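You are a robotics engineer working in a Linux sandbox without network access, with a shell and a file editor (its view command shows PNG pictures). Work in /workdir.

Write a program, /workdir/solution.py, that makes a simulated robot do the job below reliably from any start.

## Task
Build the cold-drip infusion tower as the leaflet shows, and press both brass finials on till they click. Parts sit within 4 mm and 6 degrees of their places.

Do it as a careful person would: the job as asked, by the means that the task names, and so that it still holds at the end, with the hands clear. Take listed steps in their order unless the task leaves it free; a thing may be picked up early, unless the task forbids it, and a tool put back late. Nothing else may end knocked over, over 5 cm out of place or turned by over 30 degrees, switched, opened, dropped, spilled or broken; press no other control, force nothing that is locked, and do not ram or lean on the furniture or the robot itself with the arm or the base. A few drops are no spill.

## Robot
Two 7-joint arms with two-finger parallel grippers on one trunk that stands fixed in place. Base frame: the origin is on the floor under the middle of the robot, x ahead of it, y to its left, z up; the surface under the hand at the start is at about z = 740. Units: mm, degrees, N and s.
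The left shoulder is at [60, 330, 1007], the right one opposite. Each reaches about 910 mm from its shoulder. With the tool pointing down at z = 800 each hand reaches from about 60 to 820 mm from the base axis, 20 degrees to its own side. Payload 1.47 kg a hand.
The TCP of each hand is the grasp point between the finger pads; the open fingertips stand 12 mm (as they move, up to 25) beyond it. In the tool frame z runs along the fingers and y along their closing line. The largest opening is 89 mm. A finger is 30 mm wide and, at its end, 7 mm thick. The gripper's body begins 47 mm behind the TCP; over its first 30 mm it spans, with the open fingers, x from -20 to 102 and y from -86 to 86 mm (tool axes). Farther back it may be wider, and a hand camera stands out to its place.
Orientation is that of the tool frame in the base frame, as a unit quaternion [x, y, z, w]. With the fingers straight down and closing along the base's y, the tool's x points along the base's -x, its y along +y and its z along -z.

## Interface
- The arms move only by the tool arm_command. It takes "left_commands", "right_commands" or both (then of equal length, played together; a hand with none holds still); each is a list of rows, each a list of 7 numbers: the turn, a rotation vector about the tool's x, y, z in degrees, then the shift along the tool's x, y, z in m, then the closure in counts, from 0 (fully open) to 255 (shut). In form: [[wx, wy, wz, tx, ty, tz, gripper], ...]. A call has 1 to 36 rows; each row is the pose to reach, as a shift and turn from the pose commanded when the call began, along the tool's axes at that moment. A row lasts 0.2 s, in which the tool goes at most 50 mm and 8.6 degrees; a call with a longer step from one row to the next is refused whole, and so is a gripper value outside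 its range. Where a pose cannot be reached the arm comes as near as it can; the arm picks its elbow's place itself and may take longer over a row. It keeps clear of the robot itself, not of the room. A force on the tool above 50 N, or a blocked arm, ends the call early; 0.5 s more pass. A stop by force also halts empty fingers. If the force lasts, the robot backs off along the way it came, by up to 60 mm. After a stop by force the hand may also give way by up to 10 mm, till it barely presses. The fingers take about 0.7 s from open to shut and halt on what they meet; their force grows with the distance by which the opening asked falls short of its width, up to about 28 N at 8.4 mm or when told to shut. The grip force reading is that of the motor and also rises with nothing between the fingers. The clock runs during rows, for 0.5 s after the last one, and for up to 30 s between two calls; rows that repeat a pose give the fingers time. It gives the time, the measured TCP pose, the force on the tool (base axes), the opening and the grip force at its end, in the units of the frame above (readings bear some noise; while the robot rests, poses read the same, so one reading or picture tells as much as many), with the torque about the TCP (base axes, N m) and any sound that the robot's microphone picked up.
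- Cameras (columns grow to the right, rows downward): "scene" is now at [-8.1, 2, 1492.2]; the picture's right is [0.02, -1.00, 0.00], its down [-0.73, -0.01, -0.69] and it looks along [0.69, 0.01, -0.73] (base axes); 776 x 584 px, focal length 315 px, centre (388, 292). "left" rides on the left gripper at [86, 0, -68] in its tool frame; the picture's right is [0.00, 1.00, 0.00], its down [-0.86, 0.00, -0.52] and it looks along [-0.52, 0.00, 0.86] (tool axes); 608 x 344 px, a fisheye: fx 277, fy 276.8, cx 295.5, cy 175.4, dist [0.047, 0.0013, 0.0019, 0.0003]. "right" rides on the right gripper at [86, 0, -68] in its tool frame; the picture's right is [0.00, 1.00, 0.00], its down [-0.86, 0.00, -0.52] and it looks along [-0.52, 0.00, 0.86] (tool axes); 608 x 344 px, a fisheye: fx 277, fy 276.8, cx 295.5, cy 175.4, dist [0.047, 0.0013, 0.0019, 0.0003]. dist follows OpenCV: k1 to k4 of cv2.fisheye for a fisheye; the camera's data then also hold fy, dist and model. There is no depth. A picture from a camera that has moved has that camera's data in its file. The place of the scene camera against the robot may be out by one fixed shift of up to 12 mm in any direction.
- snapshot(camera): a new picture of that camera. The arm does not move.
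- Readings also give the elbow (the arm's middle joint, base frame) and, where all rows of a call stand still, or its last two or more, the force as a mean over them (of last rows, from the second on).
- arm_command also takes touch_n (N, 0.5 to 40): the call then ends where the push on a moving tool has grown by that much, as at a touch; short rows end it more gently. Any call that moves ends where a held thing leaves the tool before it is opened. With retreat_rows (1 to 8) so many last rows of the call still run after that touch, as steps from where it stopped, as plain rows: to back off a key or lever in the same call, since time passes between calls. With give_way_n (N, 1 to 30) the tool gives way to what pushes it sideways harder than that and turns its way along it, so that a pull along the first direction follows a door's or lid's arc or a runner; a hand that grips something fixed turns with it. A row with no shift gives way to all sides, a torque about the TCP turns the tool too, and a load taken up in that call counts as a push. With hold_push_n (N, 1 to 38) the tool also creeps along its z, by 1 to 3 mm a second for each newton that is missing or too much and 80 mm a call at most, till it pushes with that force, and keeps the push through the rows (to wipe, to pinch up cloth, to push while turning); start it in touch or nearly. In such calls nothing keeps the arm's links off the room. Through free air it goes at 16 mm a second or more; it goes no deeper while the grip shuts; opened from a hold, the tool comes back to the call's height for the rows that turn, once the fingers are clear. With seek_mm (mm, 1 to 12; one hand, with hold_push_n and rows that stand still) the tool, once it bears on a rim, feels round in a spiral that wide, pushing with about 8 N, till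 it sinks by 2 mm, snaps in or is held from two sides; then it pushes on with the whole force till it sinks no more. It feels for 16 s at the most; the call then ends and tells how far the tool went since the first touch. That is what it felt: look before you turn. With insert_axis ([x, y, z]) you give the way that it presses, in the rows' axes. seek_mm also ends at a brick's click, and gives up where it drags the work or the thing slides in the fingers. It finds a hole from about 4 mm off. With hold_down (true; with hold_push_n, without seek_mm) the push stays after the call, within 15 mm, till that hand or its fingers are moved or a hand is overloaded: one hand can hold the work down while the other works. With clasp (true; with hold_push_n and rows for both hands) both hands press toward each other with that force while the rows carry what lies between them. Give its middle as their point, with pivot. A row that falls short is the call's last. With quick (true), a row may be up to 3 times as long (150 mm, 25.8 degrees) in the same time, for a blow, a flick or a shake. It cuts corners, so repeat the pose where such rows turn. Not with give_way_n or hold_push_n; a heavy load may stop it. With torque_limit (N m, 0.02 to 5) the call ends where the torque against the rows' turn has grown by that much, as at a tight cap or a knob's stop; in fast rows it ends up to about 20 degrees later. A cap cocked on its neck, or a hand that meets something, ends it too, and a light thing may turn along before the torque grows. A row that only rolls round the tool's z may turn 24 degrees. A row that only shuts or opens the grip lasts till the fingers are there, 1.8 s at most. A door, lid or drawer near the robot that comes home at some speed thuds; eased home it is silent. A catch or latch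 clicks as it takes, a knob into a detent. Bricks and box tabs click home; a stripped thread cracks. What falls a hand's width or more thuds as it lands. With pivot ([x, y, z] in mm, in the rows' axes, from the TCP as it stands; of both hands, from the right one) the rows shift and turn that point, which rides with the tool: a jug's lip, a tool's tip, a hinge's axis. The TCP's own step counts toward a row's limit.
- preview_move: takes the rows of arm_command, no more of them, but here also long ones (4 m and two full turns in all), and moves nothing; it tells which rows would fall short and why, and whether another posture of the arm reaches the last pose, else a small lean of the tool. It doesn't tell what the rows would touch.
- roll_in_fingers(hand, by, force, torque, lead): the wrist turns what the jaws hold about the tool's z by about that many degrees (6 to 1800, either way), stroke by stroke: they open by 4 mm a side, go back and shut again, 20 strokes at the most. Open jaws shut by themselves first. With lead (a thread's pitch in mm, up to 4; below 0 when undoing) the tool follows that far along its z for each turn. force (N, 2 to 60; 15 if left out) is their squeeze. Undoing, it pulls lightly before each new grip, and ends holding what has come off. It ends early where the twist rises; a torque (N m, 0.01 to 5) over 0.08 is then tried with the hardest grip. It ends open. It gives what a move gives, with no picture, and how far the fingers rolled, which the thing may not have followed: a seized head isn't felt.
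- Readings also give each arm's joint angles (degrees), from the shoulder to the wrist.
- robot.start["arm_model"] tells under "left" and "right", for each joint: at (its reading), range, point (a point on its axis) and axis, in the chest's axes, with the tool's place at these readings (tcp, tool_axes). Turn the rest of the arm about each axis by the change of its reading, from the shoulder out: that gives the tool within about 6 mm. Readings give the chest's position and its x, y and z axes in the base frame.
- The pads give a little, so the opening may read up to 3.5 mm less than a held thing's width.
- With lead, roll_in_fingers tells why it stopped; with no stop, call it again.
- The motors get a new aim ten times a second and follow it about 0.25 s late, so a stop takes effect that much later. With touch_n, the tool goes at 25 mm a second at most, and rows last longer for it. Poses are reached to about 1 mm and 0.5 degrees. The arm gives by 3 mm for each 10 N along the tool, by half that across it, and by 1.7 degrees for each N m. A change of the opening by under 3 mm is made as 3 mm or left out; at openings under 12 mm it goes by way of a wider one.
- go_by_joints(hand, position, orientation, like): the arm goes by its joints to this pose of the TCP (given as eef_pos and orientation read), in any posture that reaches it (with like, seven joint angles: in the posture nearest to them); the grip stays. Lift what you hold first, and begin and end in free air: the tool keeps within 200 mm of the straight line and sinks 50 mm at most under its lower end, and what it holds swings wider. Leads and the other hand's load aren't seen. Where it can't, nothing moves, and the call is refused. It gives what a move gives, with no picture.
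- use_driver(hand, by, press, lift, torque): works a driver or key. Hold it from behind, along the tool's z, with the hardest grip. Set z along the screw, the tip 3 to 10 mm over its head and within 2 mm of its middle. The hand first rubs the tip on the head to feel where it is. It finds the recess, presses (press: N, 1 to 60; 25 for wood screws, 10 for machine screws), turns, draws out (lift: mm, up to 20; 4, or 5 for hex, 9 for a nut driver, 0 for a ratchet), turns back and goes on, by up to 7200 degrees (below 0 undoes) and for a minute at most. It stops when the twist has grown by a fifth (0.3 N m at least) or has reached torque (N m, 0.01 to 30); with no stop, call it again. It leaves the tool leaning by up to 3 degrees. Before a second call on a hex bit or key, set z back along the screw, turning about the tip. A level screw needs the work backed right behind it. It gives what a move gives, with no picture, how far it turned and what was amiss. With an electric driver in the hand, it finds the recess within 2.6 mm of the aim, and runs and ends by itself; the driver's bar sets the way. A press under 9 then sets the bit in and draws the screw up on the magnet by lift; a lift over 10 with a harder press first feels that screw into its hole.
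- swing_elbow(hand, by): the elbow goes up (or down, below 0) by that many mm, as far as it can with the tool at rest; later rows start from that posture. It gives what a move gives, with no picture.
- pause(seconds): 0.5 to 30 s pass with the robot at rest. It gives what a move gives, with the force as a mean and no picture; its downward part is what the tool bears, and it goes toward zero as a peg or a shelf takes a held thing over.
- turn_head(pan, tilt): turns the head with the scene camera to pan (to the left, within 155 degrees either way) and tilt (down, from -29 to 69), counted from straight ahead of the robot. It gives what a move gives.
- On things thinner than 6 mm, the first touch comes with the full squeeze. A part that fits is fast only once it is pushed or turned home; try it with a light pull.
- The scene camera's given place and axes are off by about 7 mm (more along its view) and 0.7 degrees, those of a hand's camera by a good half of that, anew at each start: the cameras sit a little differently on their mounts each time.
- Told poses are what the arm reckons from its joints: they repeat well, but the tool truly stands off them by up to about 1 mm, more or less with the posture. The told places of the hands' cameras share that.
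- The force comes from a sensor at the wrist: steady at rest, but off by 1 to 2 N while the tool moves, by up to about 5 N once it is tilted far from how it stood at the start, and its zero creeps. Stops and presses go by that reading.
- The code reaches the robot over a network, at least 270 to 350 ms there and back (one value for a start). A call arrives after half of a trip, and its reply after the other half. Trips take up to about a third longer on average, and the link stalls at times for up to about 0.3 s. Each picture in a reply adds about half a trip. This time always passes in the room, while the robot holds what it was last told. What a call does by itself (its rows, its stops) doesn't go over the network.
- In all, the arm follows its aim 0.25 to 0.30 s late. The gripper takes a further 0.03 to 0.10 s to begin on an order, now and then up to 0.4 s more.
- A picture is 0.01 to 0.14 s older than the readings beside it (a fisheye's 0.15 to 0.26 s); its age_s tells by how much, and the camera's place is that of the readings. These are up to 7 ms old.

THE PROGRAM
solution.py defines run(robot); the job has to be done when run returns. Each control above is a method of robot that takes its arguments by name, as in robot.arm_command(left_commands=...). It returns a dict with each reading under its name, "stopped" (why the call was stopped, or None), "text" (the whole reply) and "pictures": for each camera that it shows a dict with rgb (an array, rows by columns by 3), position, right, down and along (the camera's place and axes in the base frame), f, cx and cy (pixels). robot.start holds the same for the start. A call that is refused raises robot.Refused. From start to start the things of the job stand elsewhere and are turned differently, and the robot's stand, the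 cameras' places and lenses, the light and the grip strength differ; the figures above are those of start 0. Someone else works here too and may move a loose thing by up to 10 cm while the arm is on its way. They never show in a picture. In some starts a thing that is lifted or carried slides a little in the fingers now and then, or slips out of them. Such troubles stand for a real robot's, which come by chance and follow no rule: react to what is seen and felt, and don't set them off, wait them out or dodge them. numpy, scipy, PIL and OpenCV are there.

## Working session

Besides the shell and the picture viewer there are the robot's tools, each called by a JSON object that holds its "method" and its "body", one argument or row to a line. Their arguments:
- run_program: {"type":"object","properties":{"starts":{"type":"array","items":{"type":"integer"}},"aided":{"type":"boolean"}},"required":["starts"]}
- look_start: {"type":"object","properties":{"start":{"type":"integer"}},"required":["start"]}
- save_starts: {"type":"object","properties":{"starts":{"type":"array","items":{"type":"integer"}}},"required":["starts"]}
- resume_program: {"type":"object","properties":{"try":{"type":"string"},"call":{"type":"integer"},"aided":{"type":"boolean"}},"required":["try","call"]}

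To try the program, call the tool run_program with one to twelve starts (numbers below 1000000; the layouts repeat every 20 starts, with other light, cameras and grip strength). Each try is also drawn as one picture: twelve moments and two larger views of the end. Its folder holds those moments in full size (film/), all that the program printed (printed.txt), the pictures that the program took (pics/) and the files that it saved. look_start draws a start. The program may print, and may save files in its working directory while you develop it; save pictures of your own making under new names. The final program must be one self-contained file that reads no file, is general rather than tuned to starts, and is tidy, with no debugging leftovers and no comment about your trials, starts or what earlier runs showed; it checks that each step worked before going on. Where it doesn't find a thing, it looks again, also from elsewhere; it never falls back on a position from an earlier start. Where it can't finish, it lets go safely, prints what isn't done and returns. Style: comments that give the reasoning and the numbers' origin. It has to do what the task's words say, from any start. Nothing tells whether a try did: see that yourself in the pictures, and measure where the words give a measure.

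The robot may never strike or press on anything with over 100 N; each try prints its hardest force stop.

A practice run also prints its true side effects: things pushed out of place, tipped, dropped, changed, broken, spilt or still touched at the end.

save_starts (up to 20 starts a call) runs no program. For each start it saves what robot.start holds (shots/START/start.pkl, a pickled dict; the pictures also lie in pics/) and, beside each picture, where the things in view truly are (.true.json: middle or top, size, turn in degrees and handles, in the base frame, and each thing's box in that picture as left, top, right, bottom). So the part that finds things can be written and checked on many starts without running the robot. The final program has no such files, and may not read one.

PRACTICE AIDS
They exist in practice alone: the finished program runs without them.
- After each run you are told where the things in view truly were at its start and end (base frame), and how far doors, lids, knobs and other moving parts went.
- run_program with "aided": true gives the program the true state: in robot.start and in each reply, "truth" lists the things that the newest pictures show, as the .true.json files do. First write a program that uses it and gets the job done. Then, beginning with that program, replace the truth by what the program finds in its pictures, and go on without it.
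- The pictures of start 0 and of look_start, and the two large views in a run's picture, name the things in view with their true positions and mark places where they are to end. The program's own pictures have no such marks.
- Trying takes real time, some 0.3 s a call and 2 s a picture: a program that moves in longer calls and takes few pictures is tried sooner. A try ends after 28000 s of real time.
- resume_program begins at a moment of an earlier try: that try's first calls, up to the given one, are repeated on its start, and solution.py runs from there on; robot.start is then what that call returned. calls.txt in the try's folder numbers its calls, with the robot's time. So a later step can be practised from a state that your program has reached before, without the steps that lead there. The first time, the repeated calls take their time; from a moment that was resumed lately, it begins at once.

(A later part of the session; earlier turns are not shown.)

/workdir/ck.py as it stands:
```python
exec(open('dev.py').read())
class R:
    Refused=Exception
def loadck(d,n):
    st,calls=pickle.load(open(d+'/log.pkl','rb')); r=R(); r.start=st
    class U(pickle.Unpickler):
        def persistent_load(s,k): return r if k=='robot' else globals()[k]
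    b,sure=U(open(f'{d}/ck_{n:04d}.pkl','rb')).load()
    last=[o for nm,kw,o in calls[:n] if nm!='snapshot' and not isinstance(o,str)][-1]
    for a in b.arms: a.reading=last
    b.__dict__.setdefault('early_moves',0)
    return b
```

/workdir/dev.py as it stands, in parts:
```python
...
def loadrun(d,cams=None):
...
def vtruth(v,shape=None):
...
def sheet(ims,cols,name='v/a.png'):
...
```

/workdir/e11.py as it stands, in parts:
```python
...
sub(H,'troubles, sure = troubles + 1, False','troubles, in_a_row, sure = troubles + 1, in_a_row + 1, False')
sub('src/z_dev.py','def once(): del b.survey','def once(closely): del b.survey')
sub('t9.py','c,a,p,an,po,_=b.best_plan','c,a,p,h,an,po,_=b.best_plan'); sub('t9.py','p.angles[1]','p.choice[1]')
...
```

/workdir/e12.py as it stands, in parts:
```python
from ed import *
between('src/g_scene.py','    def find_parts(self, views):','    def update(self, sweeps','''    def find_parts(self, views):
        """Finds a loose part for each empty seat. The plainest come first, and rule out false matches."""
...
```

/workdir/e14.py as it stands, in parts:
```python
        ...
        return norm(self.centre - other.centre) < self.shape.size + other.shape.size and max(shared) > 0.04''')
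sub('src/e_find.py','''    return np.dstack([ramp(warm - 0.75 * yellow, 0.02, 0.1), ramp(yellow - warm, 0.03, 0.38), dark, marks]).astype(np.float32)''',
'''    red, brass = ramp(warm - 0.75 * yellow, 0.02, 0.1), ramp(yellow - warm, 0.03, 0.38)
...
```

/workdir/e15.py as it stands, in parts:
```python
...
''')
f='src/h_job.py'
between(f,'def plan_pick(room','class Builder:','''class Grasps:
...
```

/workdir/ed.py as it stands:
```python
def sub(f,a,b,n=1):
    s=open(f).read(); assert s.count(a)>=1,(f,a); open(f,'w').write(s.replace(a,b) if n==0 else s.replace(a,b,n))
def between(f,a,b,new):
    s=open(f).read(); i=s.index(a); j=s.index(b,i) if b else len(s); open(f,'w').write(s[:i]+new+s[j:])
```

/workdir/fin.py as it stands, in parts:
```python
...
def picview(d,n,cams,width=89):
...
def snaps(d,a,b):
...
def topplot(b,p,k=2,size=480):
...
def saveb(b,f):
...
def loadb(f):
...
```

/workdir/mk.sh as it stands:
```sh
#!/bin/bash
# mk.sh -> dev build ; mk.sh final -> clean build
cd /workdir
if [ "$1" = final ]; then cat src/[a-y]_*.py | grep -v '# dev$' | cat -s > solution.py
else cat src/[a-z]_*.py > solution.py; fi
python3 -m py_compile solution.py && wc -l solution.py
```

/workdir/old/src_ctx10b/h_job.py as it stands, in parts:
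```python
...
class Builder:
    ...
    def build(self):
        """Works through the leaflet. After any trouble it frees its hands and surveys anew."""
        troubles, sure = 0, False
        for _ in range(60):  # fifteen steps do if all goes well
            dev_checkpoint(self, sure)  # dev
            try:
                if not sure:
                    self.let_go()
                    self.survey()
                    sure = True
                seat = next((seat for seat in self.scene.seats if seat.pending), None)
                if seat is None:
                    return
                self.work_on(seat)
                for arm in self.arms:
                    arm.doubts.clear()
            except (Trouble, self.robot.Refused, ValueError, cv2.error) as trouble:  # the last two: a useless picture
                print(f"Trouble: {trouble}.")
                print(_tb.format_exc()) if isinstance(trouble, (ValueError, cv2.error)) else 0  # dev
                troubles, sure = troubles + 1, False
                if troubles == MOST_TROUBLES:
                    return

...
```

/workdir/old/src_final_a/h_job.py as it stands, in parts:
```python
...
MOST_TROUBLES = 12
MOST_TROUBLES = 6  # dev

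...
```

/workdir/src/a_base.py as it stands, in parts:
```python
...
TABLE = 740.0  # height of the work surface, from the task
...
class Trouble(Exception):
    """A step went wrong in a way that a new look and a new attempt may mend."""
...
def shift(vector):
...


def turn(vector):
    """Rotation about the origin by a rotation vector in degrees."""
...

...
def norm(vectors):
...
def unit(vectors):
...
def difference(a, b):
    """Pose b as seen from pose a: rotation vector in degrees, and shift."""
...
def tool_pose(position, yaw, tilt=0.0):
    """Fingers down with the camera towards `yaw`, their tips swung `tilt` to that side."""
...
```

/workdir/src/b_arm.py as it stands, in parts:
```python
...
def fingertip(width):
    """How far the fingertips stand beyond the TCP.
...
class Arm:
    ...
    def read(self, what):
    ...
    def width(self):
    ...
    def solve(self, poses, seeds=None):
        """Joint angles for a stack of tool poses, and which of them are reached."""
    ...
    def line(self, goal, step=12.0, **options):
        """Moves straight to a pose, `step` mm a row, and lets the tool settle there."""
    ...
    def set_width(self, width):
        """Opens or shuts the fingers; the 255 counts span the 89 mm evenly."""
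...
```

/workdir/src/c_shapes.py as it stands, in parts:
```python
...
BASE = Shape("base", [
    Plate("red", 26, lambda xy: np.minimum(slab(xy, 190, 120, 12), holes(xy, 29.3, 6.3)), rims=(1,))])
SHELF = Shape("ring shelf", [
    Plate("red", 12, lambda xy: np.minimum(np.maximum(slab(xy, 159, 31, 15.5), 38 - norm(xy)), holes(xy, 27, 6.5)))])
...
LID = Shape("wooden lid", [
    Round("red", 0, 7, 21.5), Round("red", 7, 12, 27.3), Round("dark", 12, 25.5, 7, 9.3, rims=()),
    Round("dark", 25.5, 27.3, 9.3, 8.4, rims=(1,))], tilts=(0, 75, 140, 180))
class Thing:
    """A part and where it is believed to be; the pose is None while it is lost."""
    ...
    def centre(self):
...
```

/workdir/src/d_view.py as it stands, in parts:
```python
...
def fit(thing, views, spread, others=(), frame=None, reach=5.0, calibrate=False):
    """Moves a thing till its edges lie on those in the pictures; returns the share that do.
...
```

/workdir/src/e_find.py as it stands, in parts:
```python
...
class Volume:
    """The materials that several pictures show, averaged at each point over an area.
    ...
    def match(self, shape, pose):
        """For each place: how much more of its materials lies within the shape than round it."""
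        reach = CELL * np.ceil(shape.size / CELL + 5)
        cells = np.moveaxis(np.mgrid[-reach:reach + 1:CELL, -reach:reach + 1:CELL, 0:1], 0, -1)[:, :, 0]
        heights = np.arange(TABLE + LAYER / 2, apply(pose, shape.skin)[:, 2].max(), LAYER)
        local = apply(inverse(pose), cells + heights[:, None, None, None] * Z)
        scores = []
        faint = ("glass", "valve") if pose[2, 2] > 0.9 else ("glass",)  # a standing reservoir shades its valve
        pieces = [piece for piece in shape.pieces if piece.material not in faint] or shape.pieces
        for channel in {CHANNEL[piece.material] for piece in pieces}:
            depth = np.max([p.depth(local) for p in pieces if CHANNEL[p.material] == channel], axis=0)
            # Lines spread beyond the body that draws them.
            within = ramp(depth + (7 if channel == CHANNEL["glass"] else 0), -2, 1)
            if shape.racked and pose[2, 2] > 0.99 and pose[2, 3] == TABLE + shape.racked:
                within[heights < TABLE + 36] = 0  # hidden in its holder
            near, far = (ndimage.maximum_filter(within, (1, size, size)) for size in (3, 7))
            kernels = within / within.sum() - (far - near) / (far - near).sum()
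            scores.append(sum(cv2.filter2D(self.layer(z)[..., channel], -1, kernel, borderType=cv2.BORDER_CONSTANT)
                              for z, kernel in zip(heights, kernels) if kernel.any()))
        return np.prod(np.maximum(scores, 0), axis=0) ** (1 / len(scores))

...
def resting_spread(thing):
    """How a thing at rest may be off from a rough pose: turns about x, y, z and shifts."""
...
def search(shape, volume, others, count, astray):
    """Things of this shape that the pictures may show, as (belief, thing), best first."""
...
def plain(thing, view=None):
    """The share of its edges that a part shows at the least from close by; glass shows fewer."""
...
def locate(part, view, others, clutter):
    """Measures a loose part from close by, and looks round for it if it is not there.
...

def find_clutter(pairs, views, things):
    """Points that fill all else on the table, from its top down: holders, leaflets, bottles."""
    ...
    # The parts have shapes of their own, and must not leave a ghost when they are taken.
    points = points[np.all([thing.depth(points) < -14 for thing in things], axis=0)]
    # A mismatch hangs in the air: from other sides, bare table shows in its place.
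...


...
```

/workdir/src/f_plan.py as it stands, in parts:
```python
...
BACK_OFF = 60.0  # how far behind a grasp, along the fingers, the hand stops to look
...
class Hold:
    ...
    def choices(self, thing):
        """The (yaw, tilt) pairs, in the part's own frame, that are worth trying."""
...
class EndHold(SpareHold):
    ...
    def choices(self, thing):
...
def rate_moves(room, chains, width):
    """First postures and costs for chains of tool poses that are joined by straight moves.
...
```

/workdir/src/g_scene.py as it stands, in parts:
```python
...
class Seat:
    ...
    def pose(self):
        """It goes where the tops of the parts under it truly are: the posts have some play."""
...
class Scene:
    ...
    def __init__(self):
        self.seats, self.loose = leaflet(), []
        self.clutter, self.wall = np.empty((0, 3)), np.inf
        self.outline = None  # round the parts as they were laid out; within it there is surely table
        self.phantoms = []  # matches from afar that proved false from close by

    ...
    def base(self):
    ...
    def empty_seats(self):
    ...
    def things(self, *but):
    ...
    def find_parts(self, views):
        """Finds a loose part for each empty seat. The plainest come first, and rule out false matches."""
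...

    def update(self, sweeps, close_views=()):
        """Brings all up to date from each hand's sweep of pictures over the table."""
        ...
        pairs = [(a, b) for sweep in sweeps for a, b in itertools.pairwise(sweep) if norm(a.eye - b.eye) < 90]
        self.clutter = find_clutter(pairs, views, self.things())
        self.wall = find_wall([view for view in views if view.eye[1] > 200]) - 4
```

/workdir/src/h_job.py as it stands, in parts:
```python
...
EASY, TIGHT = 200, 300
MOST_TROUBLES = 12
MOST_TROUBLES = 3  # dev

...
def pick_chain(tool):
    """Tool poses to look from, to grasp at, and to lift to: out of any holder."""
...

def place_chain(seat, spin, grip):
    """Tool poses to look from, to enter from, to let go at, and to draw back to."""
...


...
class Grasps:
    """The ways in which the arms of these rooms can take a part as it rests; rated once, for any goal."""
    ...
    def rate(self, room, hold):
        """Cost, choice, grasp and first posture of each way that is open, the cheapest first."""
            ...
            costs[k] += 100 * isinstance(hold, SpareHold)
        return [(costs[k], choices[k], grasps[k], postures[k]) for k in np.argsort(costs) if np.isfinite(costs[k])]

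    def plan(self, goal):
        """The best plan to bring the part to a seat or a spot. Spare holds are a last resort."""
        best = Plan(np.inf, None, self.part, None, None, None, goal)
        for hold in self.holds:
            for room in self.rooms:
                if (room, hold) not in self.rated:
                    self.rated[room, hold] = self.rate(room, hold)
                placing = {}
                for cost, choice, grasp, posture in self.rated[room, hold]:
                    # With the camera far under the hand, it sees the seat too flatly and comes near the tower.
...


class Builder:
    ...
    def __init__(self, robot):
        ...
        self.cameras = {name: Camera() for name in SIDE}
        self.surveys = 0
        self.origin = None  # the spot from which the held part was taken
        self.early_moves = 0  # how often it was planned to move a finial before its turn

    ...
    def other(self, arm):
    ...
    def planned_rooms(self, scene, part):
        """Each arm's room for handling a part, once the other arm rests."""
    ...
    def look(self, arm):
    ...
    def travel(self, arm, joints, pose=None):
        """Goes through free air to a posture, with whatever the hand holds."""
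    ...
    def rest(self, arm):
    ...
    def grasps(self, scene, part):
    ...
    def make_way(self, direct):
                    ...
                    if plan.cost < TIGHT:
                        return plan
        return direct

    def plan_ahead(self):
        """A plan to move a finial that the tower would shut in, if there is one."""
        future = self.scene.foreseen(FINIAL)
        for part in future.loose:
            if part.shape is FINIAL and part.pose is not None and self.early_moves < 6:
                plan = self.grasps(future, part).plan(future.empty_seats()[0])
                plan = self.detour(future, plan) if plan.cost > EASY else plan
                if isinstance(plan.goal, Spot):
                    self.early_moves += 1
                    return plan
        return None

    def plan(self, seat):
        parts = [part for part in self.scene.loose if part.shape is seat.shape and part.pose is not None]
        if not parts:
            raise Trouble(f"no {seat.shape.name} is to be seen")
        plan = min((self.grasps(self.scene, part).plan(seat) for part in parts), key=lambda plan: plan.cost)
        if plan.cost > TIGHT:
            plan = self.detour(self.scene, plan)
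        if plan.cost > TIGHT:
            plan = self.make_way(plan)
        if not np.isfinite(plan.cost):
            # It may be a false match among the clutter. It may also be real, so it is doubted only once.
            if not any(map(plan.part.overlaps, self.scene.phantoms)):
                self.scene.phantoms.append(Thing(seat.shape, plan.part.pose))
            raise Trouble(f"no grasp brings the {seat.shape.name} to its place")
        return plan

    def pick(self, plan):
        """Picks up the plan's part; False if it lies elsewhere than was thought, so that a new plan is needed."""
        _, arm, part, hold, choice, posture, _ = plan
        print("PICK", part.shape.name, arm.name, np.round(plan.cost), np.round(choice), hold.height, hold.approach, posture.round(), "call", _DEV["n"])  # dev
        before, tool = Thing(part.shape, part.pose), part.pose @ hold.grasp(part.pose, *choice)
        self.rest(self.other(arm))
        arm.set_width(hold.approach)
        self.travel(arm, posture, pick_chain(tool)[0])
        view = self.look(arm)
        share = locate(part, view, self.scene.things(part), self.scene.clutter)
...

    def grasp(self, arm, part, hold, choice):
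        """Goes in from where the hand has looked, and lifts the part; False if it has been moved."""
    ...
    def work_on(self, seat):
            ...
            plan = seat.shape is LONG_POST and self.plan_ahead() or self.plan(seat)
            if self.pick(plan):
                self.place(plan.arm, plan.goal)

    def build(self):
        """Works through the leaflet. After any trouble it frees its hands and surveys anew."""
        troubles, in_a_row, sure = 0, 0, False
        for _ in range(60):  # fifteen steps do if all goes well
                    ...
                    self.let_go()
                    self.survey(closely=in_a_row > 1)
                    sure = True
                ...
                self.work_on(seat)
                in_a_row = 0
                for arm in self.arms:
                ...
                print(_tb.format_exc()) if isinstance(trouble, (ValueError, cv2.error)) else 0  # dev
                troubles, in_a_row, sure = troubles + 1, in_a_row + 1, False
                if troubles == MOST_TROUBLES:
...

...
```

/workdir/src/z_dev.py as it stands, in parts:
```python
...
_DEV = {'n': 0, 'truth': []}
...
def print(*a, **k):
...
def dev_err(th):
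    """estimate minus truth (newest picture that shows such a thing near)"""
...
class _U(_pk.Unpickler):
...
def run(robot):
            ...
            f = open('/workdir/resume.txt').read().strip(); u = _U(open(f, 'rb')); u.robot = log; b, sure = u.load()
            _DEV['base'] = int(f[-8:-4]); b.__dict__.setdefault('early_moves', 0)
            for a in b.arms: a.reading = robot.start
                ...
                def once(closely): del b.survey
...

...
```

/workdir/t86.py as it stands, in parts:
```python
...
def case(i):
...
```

```bash
cd /workdir && cat > t88.py <<'EOF'
__name__='x'
exec(open('t86.py').read())
ims=[]
for i in map(int,sys.argv[1:]):
    b,seat,p=case(i); im=topplot(b,p,1.2,340); cv2.putText(im,f'{i} {p.centre[:2].round()}',(4,16),0,.55,(0,0,0)); ims.append(cv2.copyMakeBorder(im,1,1,1,1,0))
sheet(ims,4)
EOF
python3 t88.py 56 84 98 75 81 95 134 38 52 66 17 31; grep -hE "^(56|84|98|75|81|95|134|38|52|66|17|31|87) " o1.txt o2.txt
```

```text
38 short post [530. 293. 751.] 90 gap 3 pick 640 direct 724 ('S', 35) 2s
52 short post [676.  73. 751.] 90 gap 3 pick 505 direct 591 ('S', 35) 1s
56 long post [871. 334. 751.] 90 gap 3 pick 1931 direct 2162 ('S', 85) 1s
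66 short post [407.  35. 751.] 90 gap 3 pick 2288 direct 2365 ('S', 68) 2s
84 long post [487. -46. 751.] 90 gap 4 pick 2228 direct 2763 ('S', 45) 3s
98 long post [663. 209. 751.] 90 gap 4 pick 513 direct 618 ('S', 131) 2s
134 infusion chamber [ 657. -249.  769.] 85 gap 3 pick inf direct inf None 1s
17 short post [646. 161. 751.] 90 gap 3 pick 1127 direct 1205 ('S', 35) 1s
31 short post [832. 207. 751.] 90 gap 5 pick 593 direct 677 ('S', 35) 1s
75 finial [447.  26. 751.] 89 gap 3 pick 452 direct 3731 ('S', 21.8) 1s
81 finial [422.  44. 751.] 89 gap 4 pick 527 direct 681 ('S', 21.8) 1s
87 short post [650.  17. 751.] 90 gap 4 pick inf direct inf None 2s
95 finial [ 466. -170.  751.] 89 gap 4 pick inf direct inf None 1s
```

View /workdir/v/a.png

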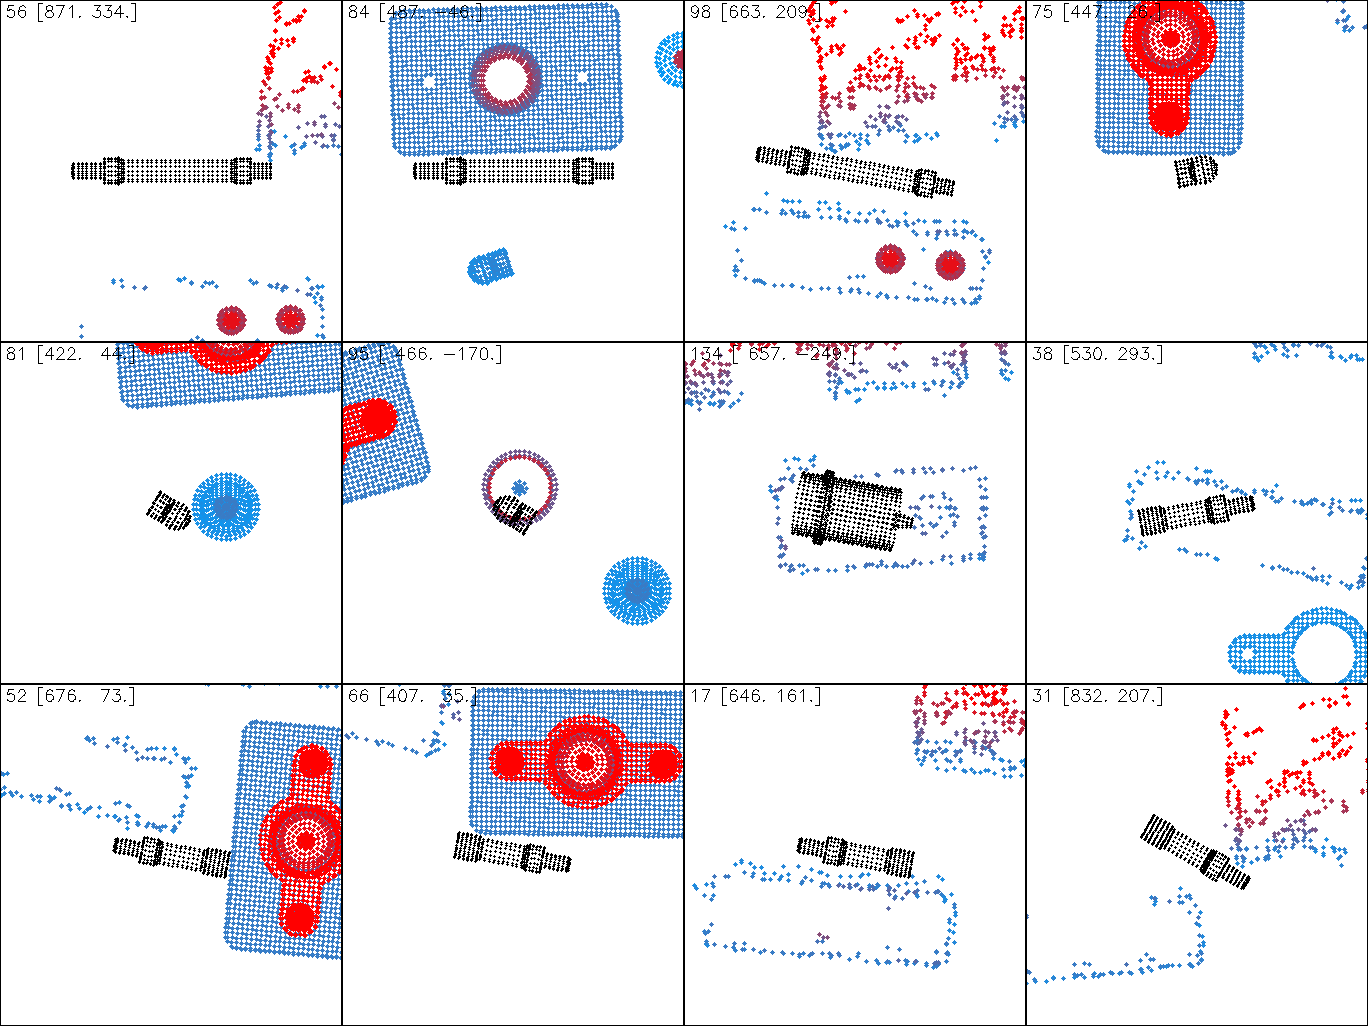

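```bash
cd /workdir && python3 - <<'EOF'
from ed import *
sub('src/e_find.py','''        faint = ("glass", "valve") if pose[2, 2] > 0.9 else ("glass",)  # a standing reservoir shades its valve
''','''        # A standing reservoir shades its valve, and an overturned lid its knob.
        faint = "glass", pose[2, 2] > 0.9 and "valve", pose[2, 2] < -0.5 and shape is LID and "dark"
''')
EOF
cat > t89.py <<'EOF'
exec(open('fin.py').read())
import re,io,contextlib
if sys.argv[1]=='0':
    d='runs/034_start268'; b=loadb('v/st268.pkl'); V=[picview(d,n,b.cameras) for n in snaps(d,277,340)[:14]]
    b.scene.find_parts(V); p=b.scene.loose[0]; print(p.centre,p.lean,p.astray)
for d in sorted(glob.glob('runs/03[02]_start*'))[int(sys.argv[1])::2]:
    m=re.findall(r'PICK wooden lid (left|right) .*call (\d+)',open(d+'/dev.txt').read())
    if not m or not os.path.exists(f'{d}/ck_{int(m[0][1]):04d}.pkl'): continue
    n=int(m[0][1]); b=loadck(d,n); V,_=loadrun(d,b.cameras); p=[q for q in b.scene.loose if q.shape is LID][0]
    v=next(v for v in V if v.n>n); others=b.scene.things(p)
    F=search(LID,Volume(V[:14]),[Thing(BASE,b.scene.base.pose)]+vtruth(V[1],SHELF)+vtruth(V[8],SHELF),16,False)
    up=max([x for x,t in F if t.lean<20]+[0]); ot=max([x for x,t in F if t.lean>20]+[0])
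    sh=locate(p,v,others,b.scene.clutter)
    riv=[fit(t,[v],resting_spread(t),others,reach=6) for _,t in search(LID,Volume([v],p.centre[:2]+[[-150],[150]]),others,8,False) if t.lean>20]
    print(d[-3:],f'survey upright {up:.2f} other {ot:.2f} | close {sh:.2f} lean {p.lean:.0f} best other {max(riv+[0]):.2f}',flush=True)
EOF
export OMP_NUM_THREADS=1 OPENBLAS_NUM_THREADS=1; python3 -u t89.py 0 > o1.txt 2>&1 & python3 -u t89.py 1 > o2.txt 2>&1; wait; cat o1.txt o2.txt
```

```text
  survey wooden lid 1.81 [1.81, 0.84, 0.5] 16 
[610.69 127.09 753.53] 179.27522721808526 False
180 survey upright 0.56 other 0.27 | close 0.62 lean 1 best other 0.44
182 survey upright 0.53 other 0.24 | close 0.58 lean 1 best other 0.40
184 survey upright 0.56 other 0.31 | close 0.72 lean 0 best other 0.44
187 survey upright 0.55 other 0.29 | close 0.82 lean 0 best other 0.41
193 survey upright 0.54 other 0.23 | close 0.67 lean 1 best other 0.37
197 survey upright 0.61 other 0.29 | close 0.84 lean 0 best other 0.42
221 survey upright 0.53 other 0.32 | close 0.84 lean 0 best other 0.38
225 survey upright 0.54 other 0.26 | close 0.59 lean 0 best other 0.29
227 survey upright 0.53 other 0.28 | close 0.71 lean 0 best other 0.43
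232 survey upright 0.54 other 0.24 | close 0.70 lean 0 best other 0.40
235 survey upright 0.57 other 0.27 | close 0.66 lean 0 best other 0.32
237 survey upright 0.61 other 0.30 | close 0.83 lean 0 best other 0.42
181 survey upright 0.59 other 0.34 | close 0.88 lean 0 best other 0.42
183 survey upright 0.48 other 0.27 | close 0.74 lean 0 best other 0.40
186 survey upright 0.57 other 0.30 | close 0.73 lean 0 best other 0.41
189 survey upright 0.58 other 0.30 | close 0.67 lean 1 best other 0.47
194 survey upright 0.58 other 0.28 | close 0.70 lean 0 best other 0.33
198 survey upright 0.58 other 0.29 | close 0.65 lean 1 best other 0.42
226 survey upright 0.53 other 0.26 | close 0.71 lean 0 best other 0.40
230 survey upright 0.52 other 0.27 | close 0.67 lean 1 best other 0.33
233 survey upright 0.58 other 0.27 | close 0.74 lean 1 best other 0.36
236 survey upright 0.50 other 0.28 | close 0.52 lean 1 best other 0.33
238 survey upright 0.54 other 0.24 | close 0.59 lean 1 best other 0.42
```

```bash
cd /workdir && cat > e16.py <<'EOF'
from ed import *
sub('src/e_find.py','''        # A standing reservoir shades its valve, and an overturned lid its knob.
        faint = "glass", pose[2, 2] > 0.9 and "valve", pose[2, 2] < -0.5 and shape is LID and "dark"
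''','''        faint = ["glass"]
        faint += ["valve"] if pose[2, 2] > 0.9 else []  # a standing reservoir shades it
        faint += ["dark"] if pose[2, 2] < -0.5 and shape is LID else []  # an overturned lid hides its knob
''')
f='src/g_scene.py'
sub(f,'''        self.clutter, self.wall = np.empty((0, 3)), np.inf
''','''        self.clutter, self.wall = np.empty((0, 3)), np.inf
        self.fixtures = None  # the clutter as it was when all parts were first found
''')
sub(f,'''        self.clutter = find_clutter(pairs, views, self.things())
''','''        self.clutter = find_clutter(pairs, views, self.things())
        if self.fixtures is not None:
            # Close to a part, stereo can't tell the two apart; but a fallen part is apt to roll up against something.
            depth = np.max([thing.depth(self.fixtures) for thing in self.things()], axis=0)
            self.clutter = np.vstack([self.clutter, self.fixtures[(-MARGIN < depth) & (depth < -1)]])
        elif len(self.loose) == len(self.empty_seats()):
            self.fixtures = self.clutter
''')
sub('src/e_find.py','''def find_clutter(pairs''','''MARGIN = 14.0  # how far off a part's skin stereo may put its edges


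def find_clutter(pairs''')
sub('src/e_find.py','''thing.depth(points) < -14 for''','''thing.depth(points) < -MARGIN for''')
f='src/h_job.py'
sub(f,'''def place_chain(seat''','''def push_chains(part, way, far):
    """Sets of tool poses that push a lying part from one end: to look from, to begin at, to end at, and to leave.

    The shut fingers push with their narrow edge, the camera behind them, and may lean away from what the part lies against.
    """
    rear = (part.centre - (part.shape.height / 2 + 20) * way) * [1, 1, 0] + (TABLE + 7) * Z
    yaw, ahead, back = np.degrees(np.arctan2(-way[1], -way[0])), shift((far + 5) * way), shift(-BACK_OFF * Z)
    tools = [shift(rear) @ turn(roll * way) @ tool_pose([0, 0, 0], yaw, tilt) @ shift([0, aside, -fingertip(0)])
             for roll in range(-45, 46, 15) for tilt in (0, 15, -15) for aside in (0, 7, -7)]
    return np.array([[tool @ back, tool, ahead @ tool, ahead @ tool @ back] for tool in tools])


def place_chain(seat''')
sub(f,'''        return [(costs[k], choices[k], grasps[k], postures[k]) for k in np.argsort(costs) if np.isfinite(costs[k])]
''','''        return [(costs[k], choices[k], grasps[k], postures[k]) for k in np.argsort(costs) if np.isfinite(costs[k])]

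    def ways(self, room, hold):
        if (room, hold) not in self.rated:
            self.rated[room, hold] = self.rate(room, hold)
        return self.rated[room, hold]

    def least_cost(self):
        return min((way[0] for room in self.rooms for hold in self.holds for way in self.ways(room, hold)), default=np.inf)
''')
sub(f,'''                if (room, hold) not in self.rated:
                    self.rated[room, hold] = self.rate(room, hold)
                placing = {}
                for cost, choice, grasp, posture in self.rated[room, hold]:''','''                placing = {}
                for cost, choice, grasp, posture in self.ways(room, hold):''')
between(f,'''        if not np.isfinite(plan.cost):
            # It may be a false''','    def grasp(self, arm, part','''        return plan

    def inspect(self, arm, part, width, posture, pose):
        """Goes to look at a loose part from close by, with the fingers open by this width."""
        before = Thing(part.shape, part.pose)
        self.rest(self.other(arm))
        arm.set_width(width)
        self.travel(arm, posture, pose)
        view = self.look(arm)
        share = locate(part, view, self.scene.things(part), self.scene.clutter)
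        print("   look", round(share, 2), "moved", part.centre - before.centre, part.astray, dev_err(part))  # dev
        if share < 0.8 * plain(part, view):
            self.scene.phantoms.append(before)
            raise Trouble(f"the {part.shape.name} is not where it was seen")
        # If it was wrongly posed before, its own edges were taken for clutter.
        self.scene.clutter = self.scene.clutter[part.depth(self.scene.clutter) < -1]

    def shove(self, part):
        """Pushes a part that lies along some edge lengthwise, to where it can be grasped; False if that won't help."""
        rooms, axis = self.planned_rooms(self.scene, part), unit(part.pose[:3, 2] * [1, 1, 0])
        # After three failures in a row, a new place is worth trying even if the old one looks good.
        now = np.inf if self.failures > 2 else Grasps(rooms, part).least_cost()
        plans = []
        for way in (axis, -axis) if now > TIGHT + 100 and abs(part.lean - 90) < 20 else ():
            for far in (30, 50, 70, 90, 110):
                moved = Thing(part.shape, shift(far * way) @ part.pose)
                if np.sum(moved.depth(rooms[0].tree.data) > 3) > 1:
                    break
                chains, then = push_chains(part, way, far), Grasps(rooms, moved).least_cost()
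                for room in rooms:
                    postures, costs = rate_moves(room, chains, 0)
                    k = costs.argmin()
                    plans.append((max(costs[k], then) + far, room.arm, postures[k], chains[k], far * way))
        cost, *plan = min(plans, key=lambda plan: plan[0], default=[np.inf])
        print("SHOVE", part.shape.name, now, np.round(cost), plan and (plan[0].name, plan[3]), "call", _DEV["n"])  # dev
        if cost >= now:
            return False
        (arm, posture, (look, start, end, leave), move), before = plan, part.centre
        if "dry" in _DEV: return True  # dev
        self.inspect(arm, part, 60, posture, look)
        if norm(part.centre - before) < 5:
            arm.set_width(0)
            arm.line(start, step=5, touch_n=5) or arm.line(end, step=4, touch_n=5)
            arm.line(arm.pose @ shift(-BACK_OFF * Z))
            part.pose = shift(move) @ part.pose
            self.inspect(arm, part, 60, arm.solve(leave[None], arm.joints)[0][0], leave)
        return True

    def pick(self, plan):
        """Picks up the plan's part; False if it lies elsewhere than was thought, so that a new plan is needed."""
        cost, arm, part, hold, choice, posture, _ = plan
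        if not np.isfinite(cost):
            # It may be a false match among the clutter. It may also be real, so it is doubted only once.
            if not any(map(part.overlaps, self.scene.phantoms)):
                self.scene.phantoms.append(Thing(part.shape, part.pose))
            raise Trouble(f"no grasp brings the {part.shape.name} to its place")
        print("PICK", part.shape.name, arm.name, np.round(plan.cost), np.round(choice), hold.height, hold.approach, posture.round(), "call", _DEV["n"])  # dev
        tool = part.pose @ hold.grasp(part.pose, *choice)
        self.inspect(arm, part, hold.approach, posture, pick_chain(tool)[0])
        spin, move = difference(tool, part.pose @ hold.grasp(part.pose, *choice))
        return norm(move) < 6 and norm(spin) < 10 and self.grasp(arm, part, hold, choice)

''')
sub(f,'''            if self.pick(plan):
                self.place''','''            shoved = (plan.cost > TIGHT or self.failures > 2) and self.shove(plan.part)
            if not shoved and self.pick(plan):
                self.place''')
sub(f,'''        self.surveys = 0
''','''        self.surveys = 0
        self.failures = 0  # troubles since the last step that went well
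''')
sub(f,'troubles, in_a_row, sure = 0, 0, False','troubles, sure = 0, False')
sub(f,'closely=in_a_row > 1','closely=self.failures > 1')
sub(f,'                in_a_row = 0','                self.failures = 0')
sub(f,'troubles, in_a_row, sure = troubles + 1, in_a_row + 1, False','troubles, self.failures, sure = troubles + 1, self.failures + 1, False')
sub('ck.py',"b.__dict__.setdefault('early_moves',0)","b.__dict__.setdefault('early_moves',0); b.__dict__.setdefault('failures',0); b.scene.__dict__.setdefault('fixtures',b.scene.clutter)")
sub('src/z_dev.py',"b.__dict__.setdefault('early_moves', 0)","b.__dict__.setdefault('failures', 0); b.scene.__dict__.setdefault('fixtures', b.scene.clutter)")
EOF
python3 e16.py && cat > t90.py <<'EOF'
__name__='x'
exec(open('t86.py').read()); _DEV['dry']=1
for i in sys.argv[1:]:
    if i.isdigit(): b,seat,p=case(int(i))
    else:
        b=loadck('runs/'+i.split(':')[0],int(i.split(':')[1])); p=[q for q in b.scene.loose if q.shape is b.scene.empty_seats()[0].shape and q.lean>45][0]
    t=time.time(); print(i,end=' '); b.shove(p); print('   ',round(time.time()-t),'s')
EOF
export OMP_NUM_THREADS=1 OPENBLAS_NUM_THREADS=1; python3 -u t90.py 56 84 98 75 81 52 > o1.txt 2>&1 & python3 -u t90.py 66 17 31 87 033_start249:193 033_start244:108 > o2.txt 2>&1; wait; cat o1.txt o2.txt
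```

```text
56 SHOVE long post 1930.5929181950273 1961.0 ('left', array([ 0., 30.,  0.])) call 0
    12 s
84 SHOVE long post 2228.3263733566964 181.0 ('left', array([ -0., -50.,  -0.])) call 0
    27 s
98 SHOVE long post 512.5961454118708 180.0 ('left', array([ 8.68, 49.24,  0.  ])) call 0
    20 s
75 SHOVE finial 451.6918525187973 113.0 ('right', array([ 12.16, -68.94,   0.  ])) call 0
    11 s
81 SHOVE finial 526.6182836521901 416.0 ('right', array([15.  , 25.98, -0.  ])) call 0
    5 s
52 SHOVE short post 504.70917263577473 inf ('left', array([ 5.21, 29.54,  0.  ])) call 0
    8 s
66 SHOVE short post 2288.4740593793153 156.0 ('left', array([ 5.21, 29.54, -0.  ])) call 0
    24 s
17 SHOVE short post 1126.8668798960437 247.0 ('left', array([ 19.1 , 108.33,   0.  ])) call 0
    8 s
31 SHOVE short post 592.6456214010029 296.0 ('left', array([-35.  , -60.62,   0.  ])) call 0
    13 s
87 SHOVE short post inf 210.0 ('left', array([ 35.  , -60.62,  -0.  ])) call 0
    19 s
033_start249:193 SHOVE short post 957.8931932218478 185.0 ('left', array([ -6.3, -49.6,  -0. ])) call 0
    16 s
033_start244:108 SHOVE long post 1839.3271648919865 inf ('left', array([ 1.31, 29.97,  0.  ])) call 0
    11 s
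```

```bash
cd /workdir && cat > e17.py <<'EOF'
from ed import *
f='src/g_scene.py'
sub(f,'''  # the clutter as it was when all parts were first found''','''  # the clutter as the first survey showed it''')
between(f,'''        if self.fixtures is not None:
            # Close''','''        self.wall = find_wall''','''        self.fixtures = self.clutter if self.fixtures is None else self.fixtures
        for part in self.loose:
            self.sort_clutter(part)
''')
sub(f,'''    def update(self, sweeps''','''    def sort_clutter(self, part):
        """Close to a part, stereo can't tell clutter from it; there only what has stood from the first counts."""
        depth = part.depth(self.fixtures)
        missed = np.sum(depth > 3) > 2  # the first survey took the part itself for clutter
        beside = self.fixtures[(depth >= -MARGIN) & (depth < -1) & ~missed]
        self.clutter = np.vstack([self.clutter[part.depth(self.clutter) < -MARGIN], beside])

    def update(self, sweeps''')
sub('src/h_job.py','''        # If it was wrongly posed before, its own edges were taken for clutter.
        self.scene.clutter = self.scene.clutter[part.depth(self.scene.clutter) < -1]
''','''        self.scene.sort_clutter(part)
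''')
sub('src/h_job.py','MOST_TROUBLES = 3  # dev','MOST_TROUBLES = 6  # dev')
EOF
python3 e17.py; ./mk.sh; cat > mkck.py <<'EOF'
# mkck.py DEVRUN CK OUT: a checkpoint that surveys anew, with the first survey's clutter as fixtures
exec(open('fin.py').read())
d=sys.argv[1]; b=loadck(d,int(sys.argv[2])); first=sorted(int(f[-8:-4]) for f in glob.glob(d+'/ck_*.pkl'))[1]
b.scene.fixtures=loadck(d,first).scene.clutter; b.scene.phantoms=[]
for a in b.arms: a.reading=None; a.closure=10
saveb(b,sys.argv[3]); open('resume.txt','w').write(os.path.abspath(sys.argv[3]))
EOF
python3 mkck.py runs/035_start262 295 v/ck_0267.pkl; cat resume.txt
```

```text
2143 solution.py
/workdir/v/ck_0267.pkl
```

{"method": "resume_program", "body": {
  "try": "034_start262",
  "call": 267,
  "aided": true
}}

```text
start 262: the program ran to its end; ended at 772 s after 90 calls; force stops 0; side effects: none; picture: runs/036_start262/film.png
truly, at the start (base frame, mm): tower base middle [502.0, -28.0, 753.0], turned 99.0 degrees; long post middle [629.0, 336.0, 832.0], turned -98.0 degrees; short post middle [614.0, 237.0, 801.0], turned -98.0 degrees; ring shelf middle [359.0, 211.0, 746.0], turned -89.0 degrees; long post middle [621.0, 287.0, 832.0], turned -98.0 degrees; short post middle [607.0, 188.0, 801.0], turned -98.0 degrees; ring shelf middle [518.0, 181.0, 746.0], turned -90.0 degrees; infusion chamber middle [618.0, -240.0, 808.0], turned -90.0 degrees; steel filter middle [510.0, -259.0, 783.0], turned 5.0 degrees; drip reservoir middle [728.0, -337.0, 784.0], turned -14.0 degrees; wooden lid middle [478.0, -350.0, 753.0], turned 136.0 degrees; catch flask middle [430.0, -226.0, 773.0], turned 84.0 degrees; brass finial middle [375.0, -303.0, 751.0], turned 157.0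 degrees; brass finial middle [390.0, 61.0, 751.0], turned -39.0 degrees; post holder middle [618.0, 262.0, 753.0], turned -98.0 degrees; glassware holder middle [618.0, -285.0, 757.0], turned -90.0 degrees
truly, at the end (base frame, mm): tower base middle [502.0, -28.0, 753.0], turned 99.0 degrees; long post middle [492.0, 35.0, 832.0], turned 165.0 degrees; short post middle [513.0, -91.0, 947.0], turned -134.0 degrees; ring shelf middle [503.0, -28.0, 894.0], turned -81.0 degrees; long post middle [513.0, -91.0, 832.0], turned -149.0 degrees; short post middle [492.0, 35.0, 947.0], turned -59.0 degrees; ring shelf middle [503.0, -28.0, 978.0], turned -81.0 degrees; infusion chamber middle [503.0, -28.0, 876.0], turned -66.0 degrees; steel filter middle [503.0, -28.0, 889.0], turned 29.0 degrees; drip reservoir middle [503.0, -29.0, 981.0], turned 126.0 degrees; wooden lid middle [504.0, -29.0, 1033.0], turned 159.0 degrees; catch flask middle [502.0, -28.0, 790.0], turned 94.0 degrees; brass finial middle [513.0, -91.0, 1001.0], turned 99.0 degrees; brass finial middle [492.0, 35.0, 1001.0], turned -36.0 degrees
The tower is built.
calls 90 cpu 78
```

```bash
cd /workdir; grep -v "^   \(on\|base\|set\|vessel\)" runs/036_start262/dev.txt | cut -c1-170 | head -30; python3 mkck.py runs/035_start268 258 v/ck_0274.pkl; cat resume.txt
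```

```text
  base [np.float64(0.532561311061359), np.float64(0.5268530772290565)] err[ 0.4 -0.3 -0. ] lean 0.0/0 dyaw 0.1
  survey wooden lid 2.22 [2.22, 1.0, 0.73] 16 err[ 0.7 -0.2  0.7] lean 0.1/0
  survey drip reservoir 0.36 [0.36, 0.36, 0.32] 118 err[-5.4 30.1 13.8] lean 0.0/97 (old)
PICK drip reservoir right 48.0 [30  0] 72 71.0 [  3.  41.  10.  74.  -7.  66. -16.] call 31
   look 0.43 moved [  5.1 -33.9 -12.7] False err[-0.3 -3.8  1. ] lean 105.3/97
SPOT inf 779.7092087529887 [[  -0.8    0.6   -0.1]
 [ 433.9 -248.5  778. ]]
SHOVE drip reservoir 704.9263286598881 inf [] call 34
PICK drip reservoir right 760.0 [  0. 155.] 50 71.0 [ -17.   69.   10.   43.   35.   91. -120.] call 34
   look 0.53 moved [1.1 4.  0.3] False err[0.8 0.2 1.4] lean 96.9/97
   near 0.53 moved [-0.5  0.2  0.5] err[0.3 0.4 1.8] lean 97.0/97 False
   grip 60.8 [ 0.2  0.2  0.2 -0.6 -0.5 -0.1]
   held 0.51 [-0.5  0.   0.1 -0.2  0.4  0.5] before err[0.2 0.1 2.1] lean 97.1/97 after err[0.5 0.4 1.7] lean 97.1/97
PLACE 32.0 15 [ -11.   36.   10.  102.   21.   94. -139.] call 43
   held 0.56 [-0.2 -0.   0.  -0.2  0.  -0.4] before err[-0.1  0.1  0.5] lean 98.1/98 after err[ 0.2 -0.2  0.5] lean 98.2/98
   over (0, 0) [ 1.  -0.6  0.6] 
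   down 0.6 True [ 0.  -0.8  0. ] 60.8 []
   put [ 2.3 -6.9 -4.8] err[-3.7  2.1 -2. ] lean 70.7/77
PICK drip reservoir left 112.0 [-0. 60.] 72 71.0 [  52.   30.   10.  101.  -15.   41. -145.] call 52
    route left 2 short [0.0, 0.0] ends [25. 25.] tried 21
   look 0.51 moved [ 3.8 -1.5  2.3] False err[0.1 0.6 0.3] lean 76.1/77
   near 0.56 moved [-0.6  0.4  0.4] err[-0.5  1.   0.7] lean 76.7/77 False
   grip 52.0 [ 0.3  0.6  0.2 -0.7 -1.1  0.2]
   held 0.62 [-0.4 -0.  -0.2 -0.4  0.   1.1] before err[0.2 1.1 0.5] lean 76.6/78 after err[ 0.8  0.9 -0.4] lean 76.6/78
PLACE 48.0 165 [   6.    3.   10.  112.   65.   70. -107.] call 63
    route left 3 short [0.0, 0.0, 0.0] ends [25.  15.1] tried 74
   held 0.7 [-0.2 -1.5 -0.1  0.4 -0.   0.5] before err[0.3 0.6 0.3] lean 0.1/2 after err[0.2 0.7 0.4] lean 1.5/2
   over (0, 0) [-0.3 -0.3 -0.8] 
   down -0.2 True [ 1.2  1.1 -0.4] 52.0 []
PICK wooden lid right 55.0 [0 0] 23 39.0 [-13.   2.  10. 138.  -0.  40.  -3.] call 72
/workdir/v/ck_0274.pkl
```

{"method": "resume_program", "body": {
  "try": "034_start268",
  "call": 274,
  "aided": true
}}

```text
start 268: the program ran to its end; ended at 1559 s after 433 calls; force stops 0; side effects: none; picture: runs/037_start268/film.png
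truly, at the start (base frame, mm): tower base middle [496.0, 31.0, 753.0], turned 2.0 degrees; long post middle [623.0, 287.0, 832.0], turned -73.0 degrees; short post middle [651.0, 192.0, 801.0], turned -73.0 degrees; ring shelf middle [384.0, 197.0, 746.0], turned 97.0 degrees; long post middle [637.0, 239.0, 832.0], turned -73.0 degrees; short post middle [666.0, 144.0, 801.0], turned -73.0 degrees; ring shelf middle [515.0, 193.0, 746.0], turned -85.0 degrees; infusion chamber middle [650.0, -226.0, 808.0], turned -86.0 degrees; steel filter middle [420.0, -417.0, 783.0], turned 109.0 degrees; drip reservoir middle [405.0, -222.0, 785.0], turned 130.0 degrees; wooden lid middle [660.0, -1.0, 753.0], turned 30.0 degrees; catch flask middle [494.0, -154.0, 773.0], turned -4.0 degrees; brass finial middle [358.0, -24.0, 751.0], turned 81.0 degrees; brass finial middle [409.0, -128.0, 751.0], turned -154.0 degrees; glassware holder middle [653.0, -271.0, 757.0], turned -86.0 degrees; post holder middle [644.0, 216.0, 753.0], turned -73.0 degrees
truly, at the end (base frame, mm): tower base middle [496.0, 31.0, 753.0], turned 2.0 degrees; long post middle [432.0, 29.0, 832.0], turned -116.0 degrees; short post middle [433.0, 30.0, 947.0], turned -102.0 degrees; ring shelf middle [496.0, 31.0, 894.0], turned 1.0 degrees; long post middle [560.0, 33.0, 832.0], turned -42.0 degrees; short post middle [560.0, 33.0, 947.0], turned -43.0 degrees; ring shelf middle [496.0, 31.0, 978.0], turned -178.0 degrees; infusion chamber middle [496.0, 31.0, 876.0], turned -55.0 degrees; steel filter middle [496.0, 32.0, 889.0], turned 156.0 degrees; drip reservoir middle [496.0, 31.0, 981.0], turned 162.0 degrees; wooden lid middle [495.0, 32.0, 1032.0], turned -10.0 degrees; catch flask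 middle [495.0, 31.0, 790.0], turned -2.0 degrees; brass finial middle [433.0, 30.0, 1001.0], turned 72.0 degrees; brass finial middle [560.0, 33.0, 1001.0], turned -148.0 degrees
Trouble: the drip reservoir does not show where it stood.
Trouble: the drip reservoir does not show where it stood.
Trouble: the drip reservoir does not show where it stood.
Trouble: the drip reservoir does not show where it stood.
The tower is built.
calls 433 cpu 267
```

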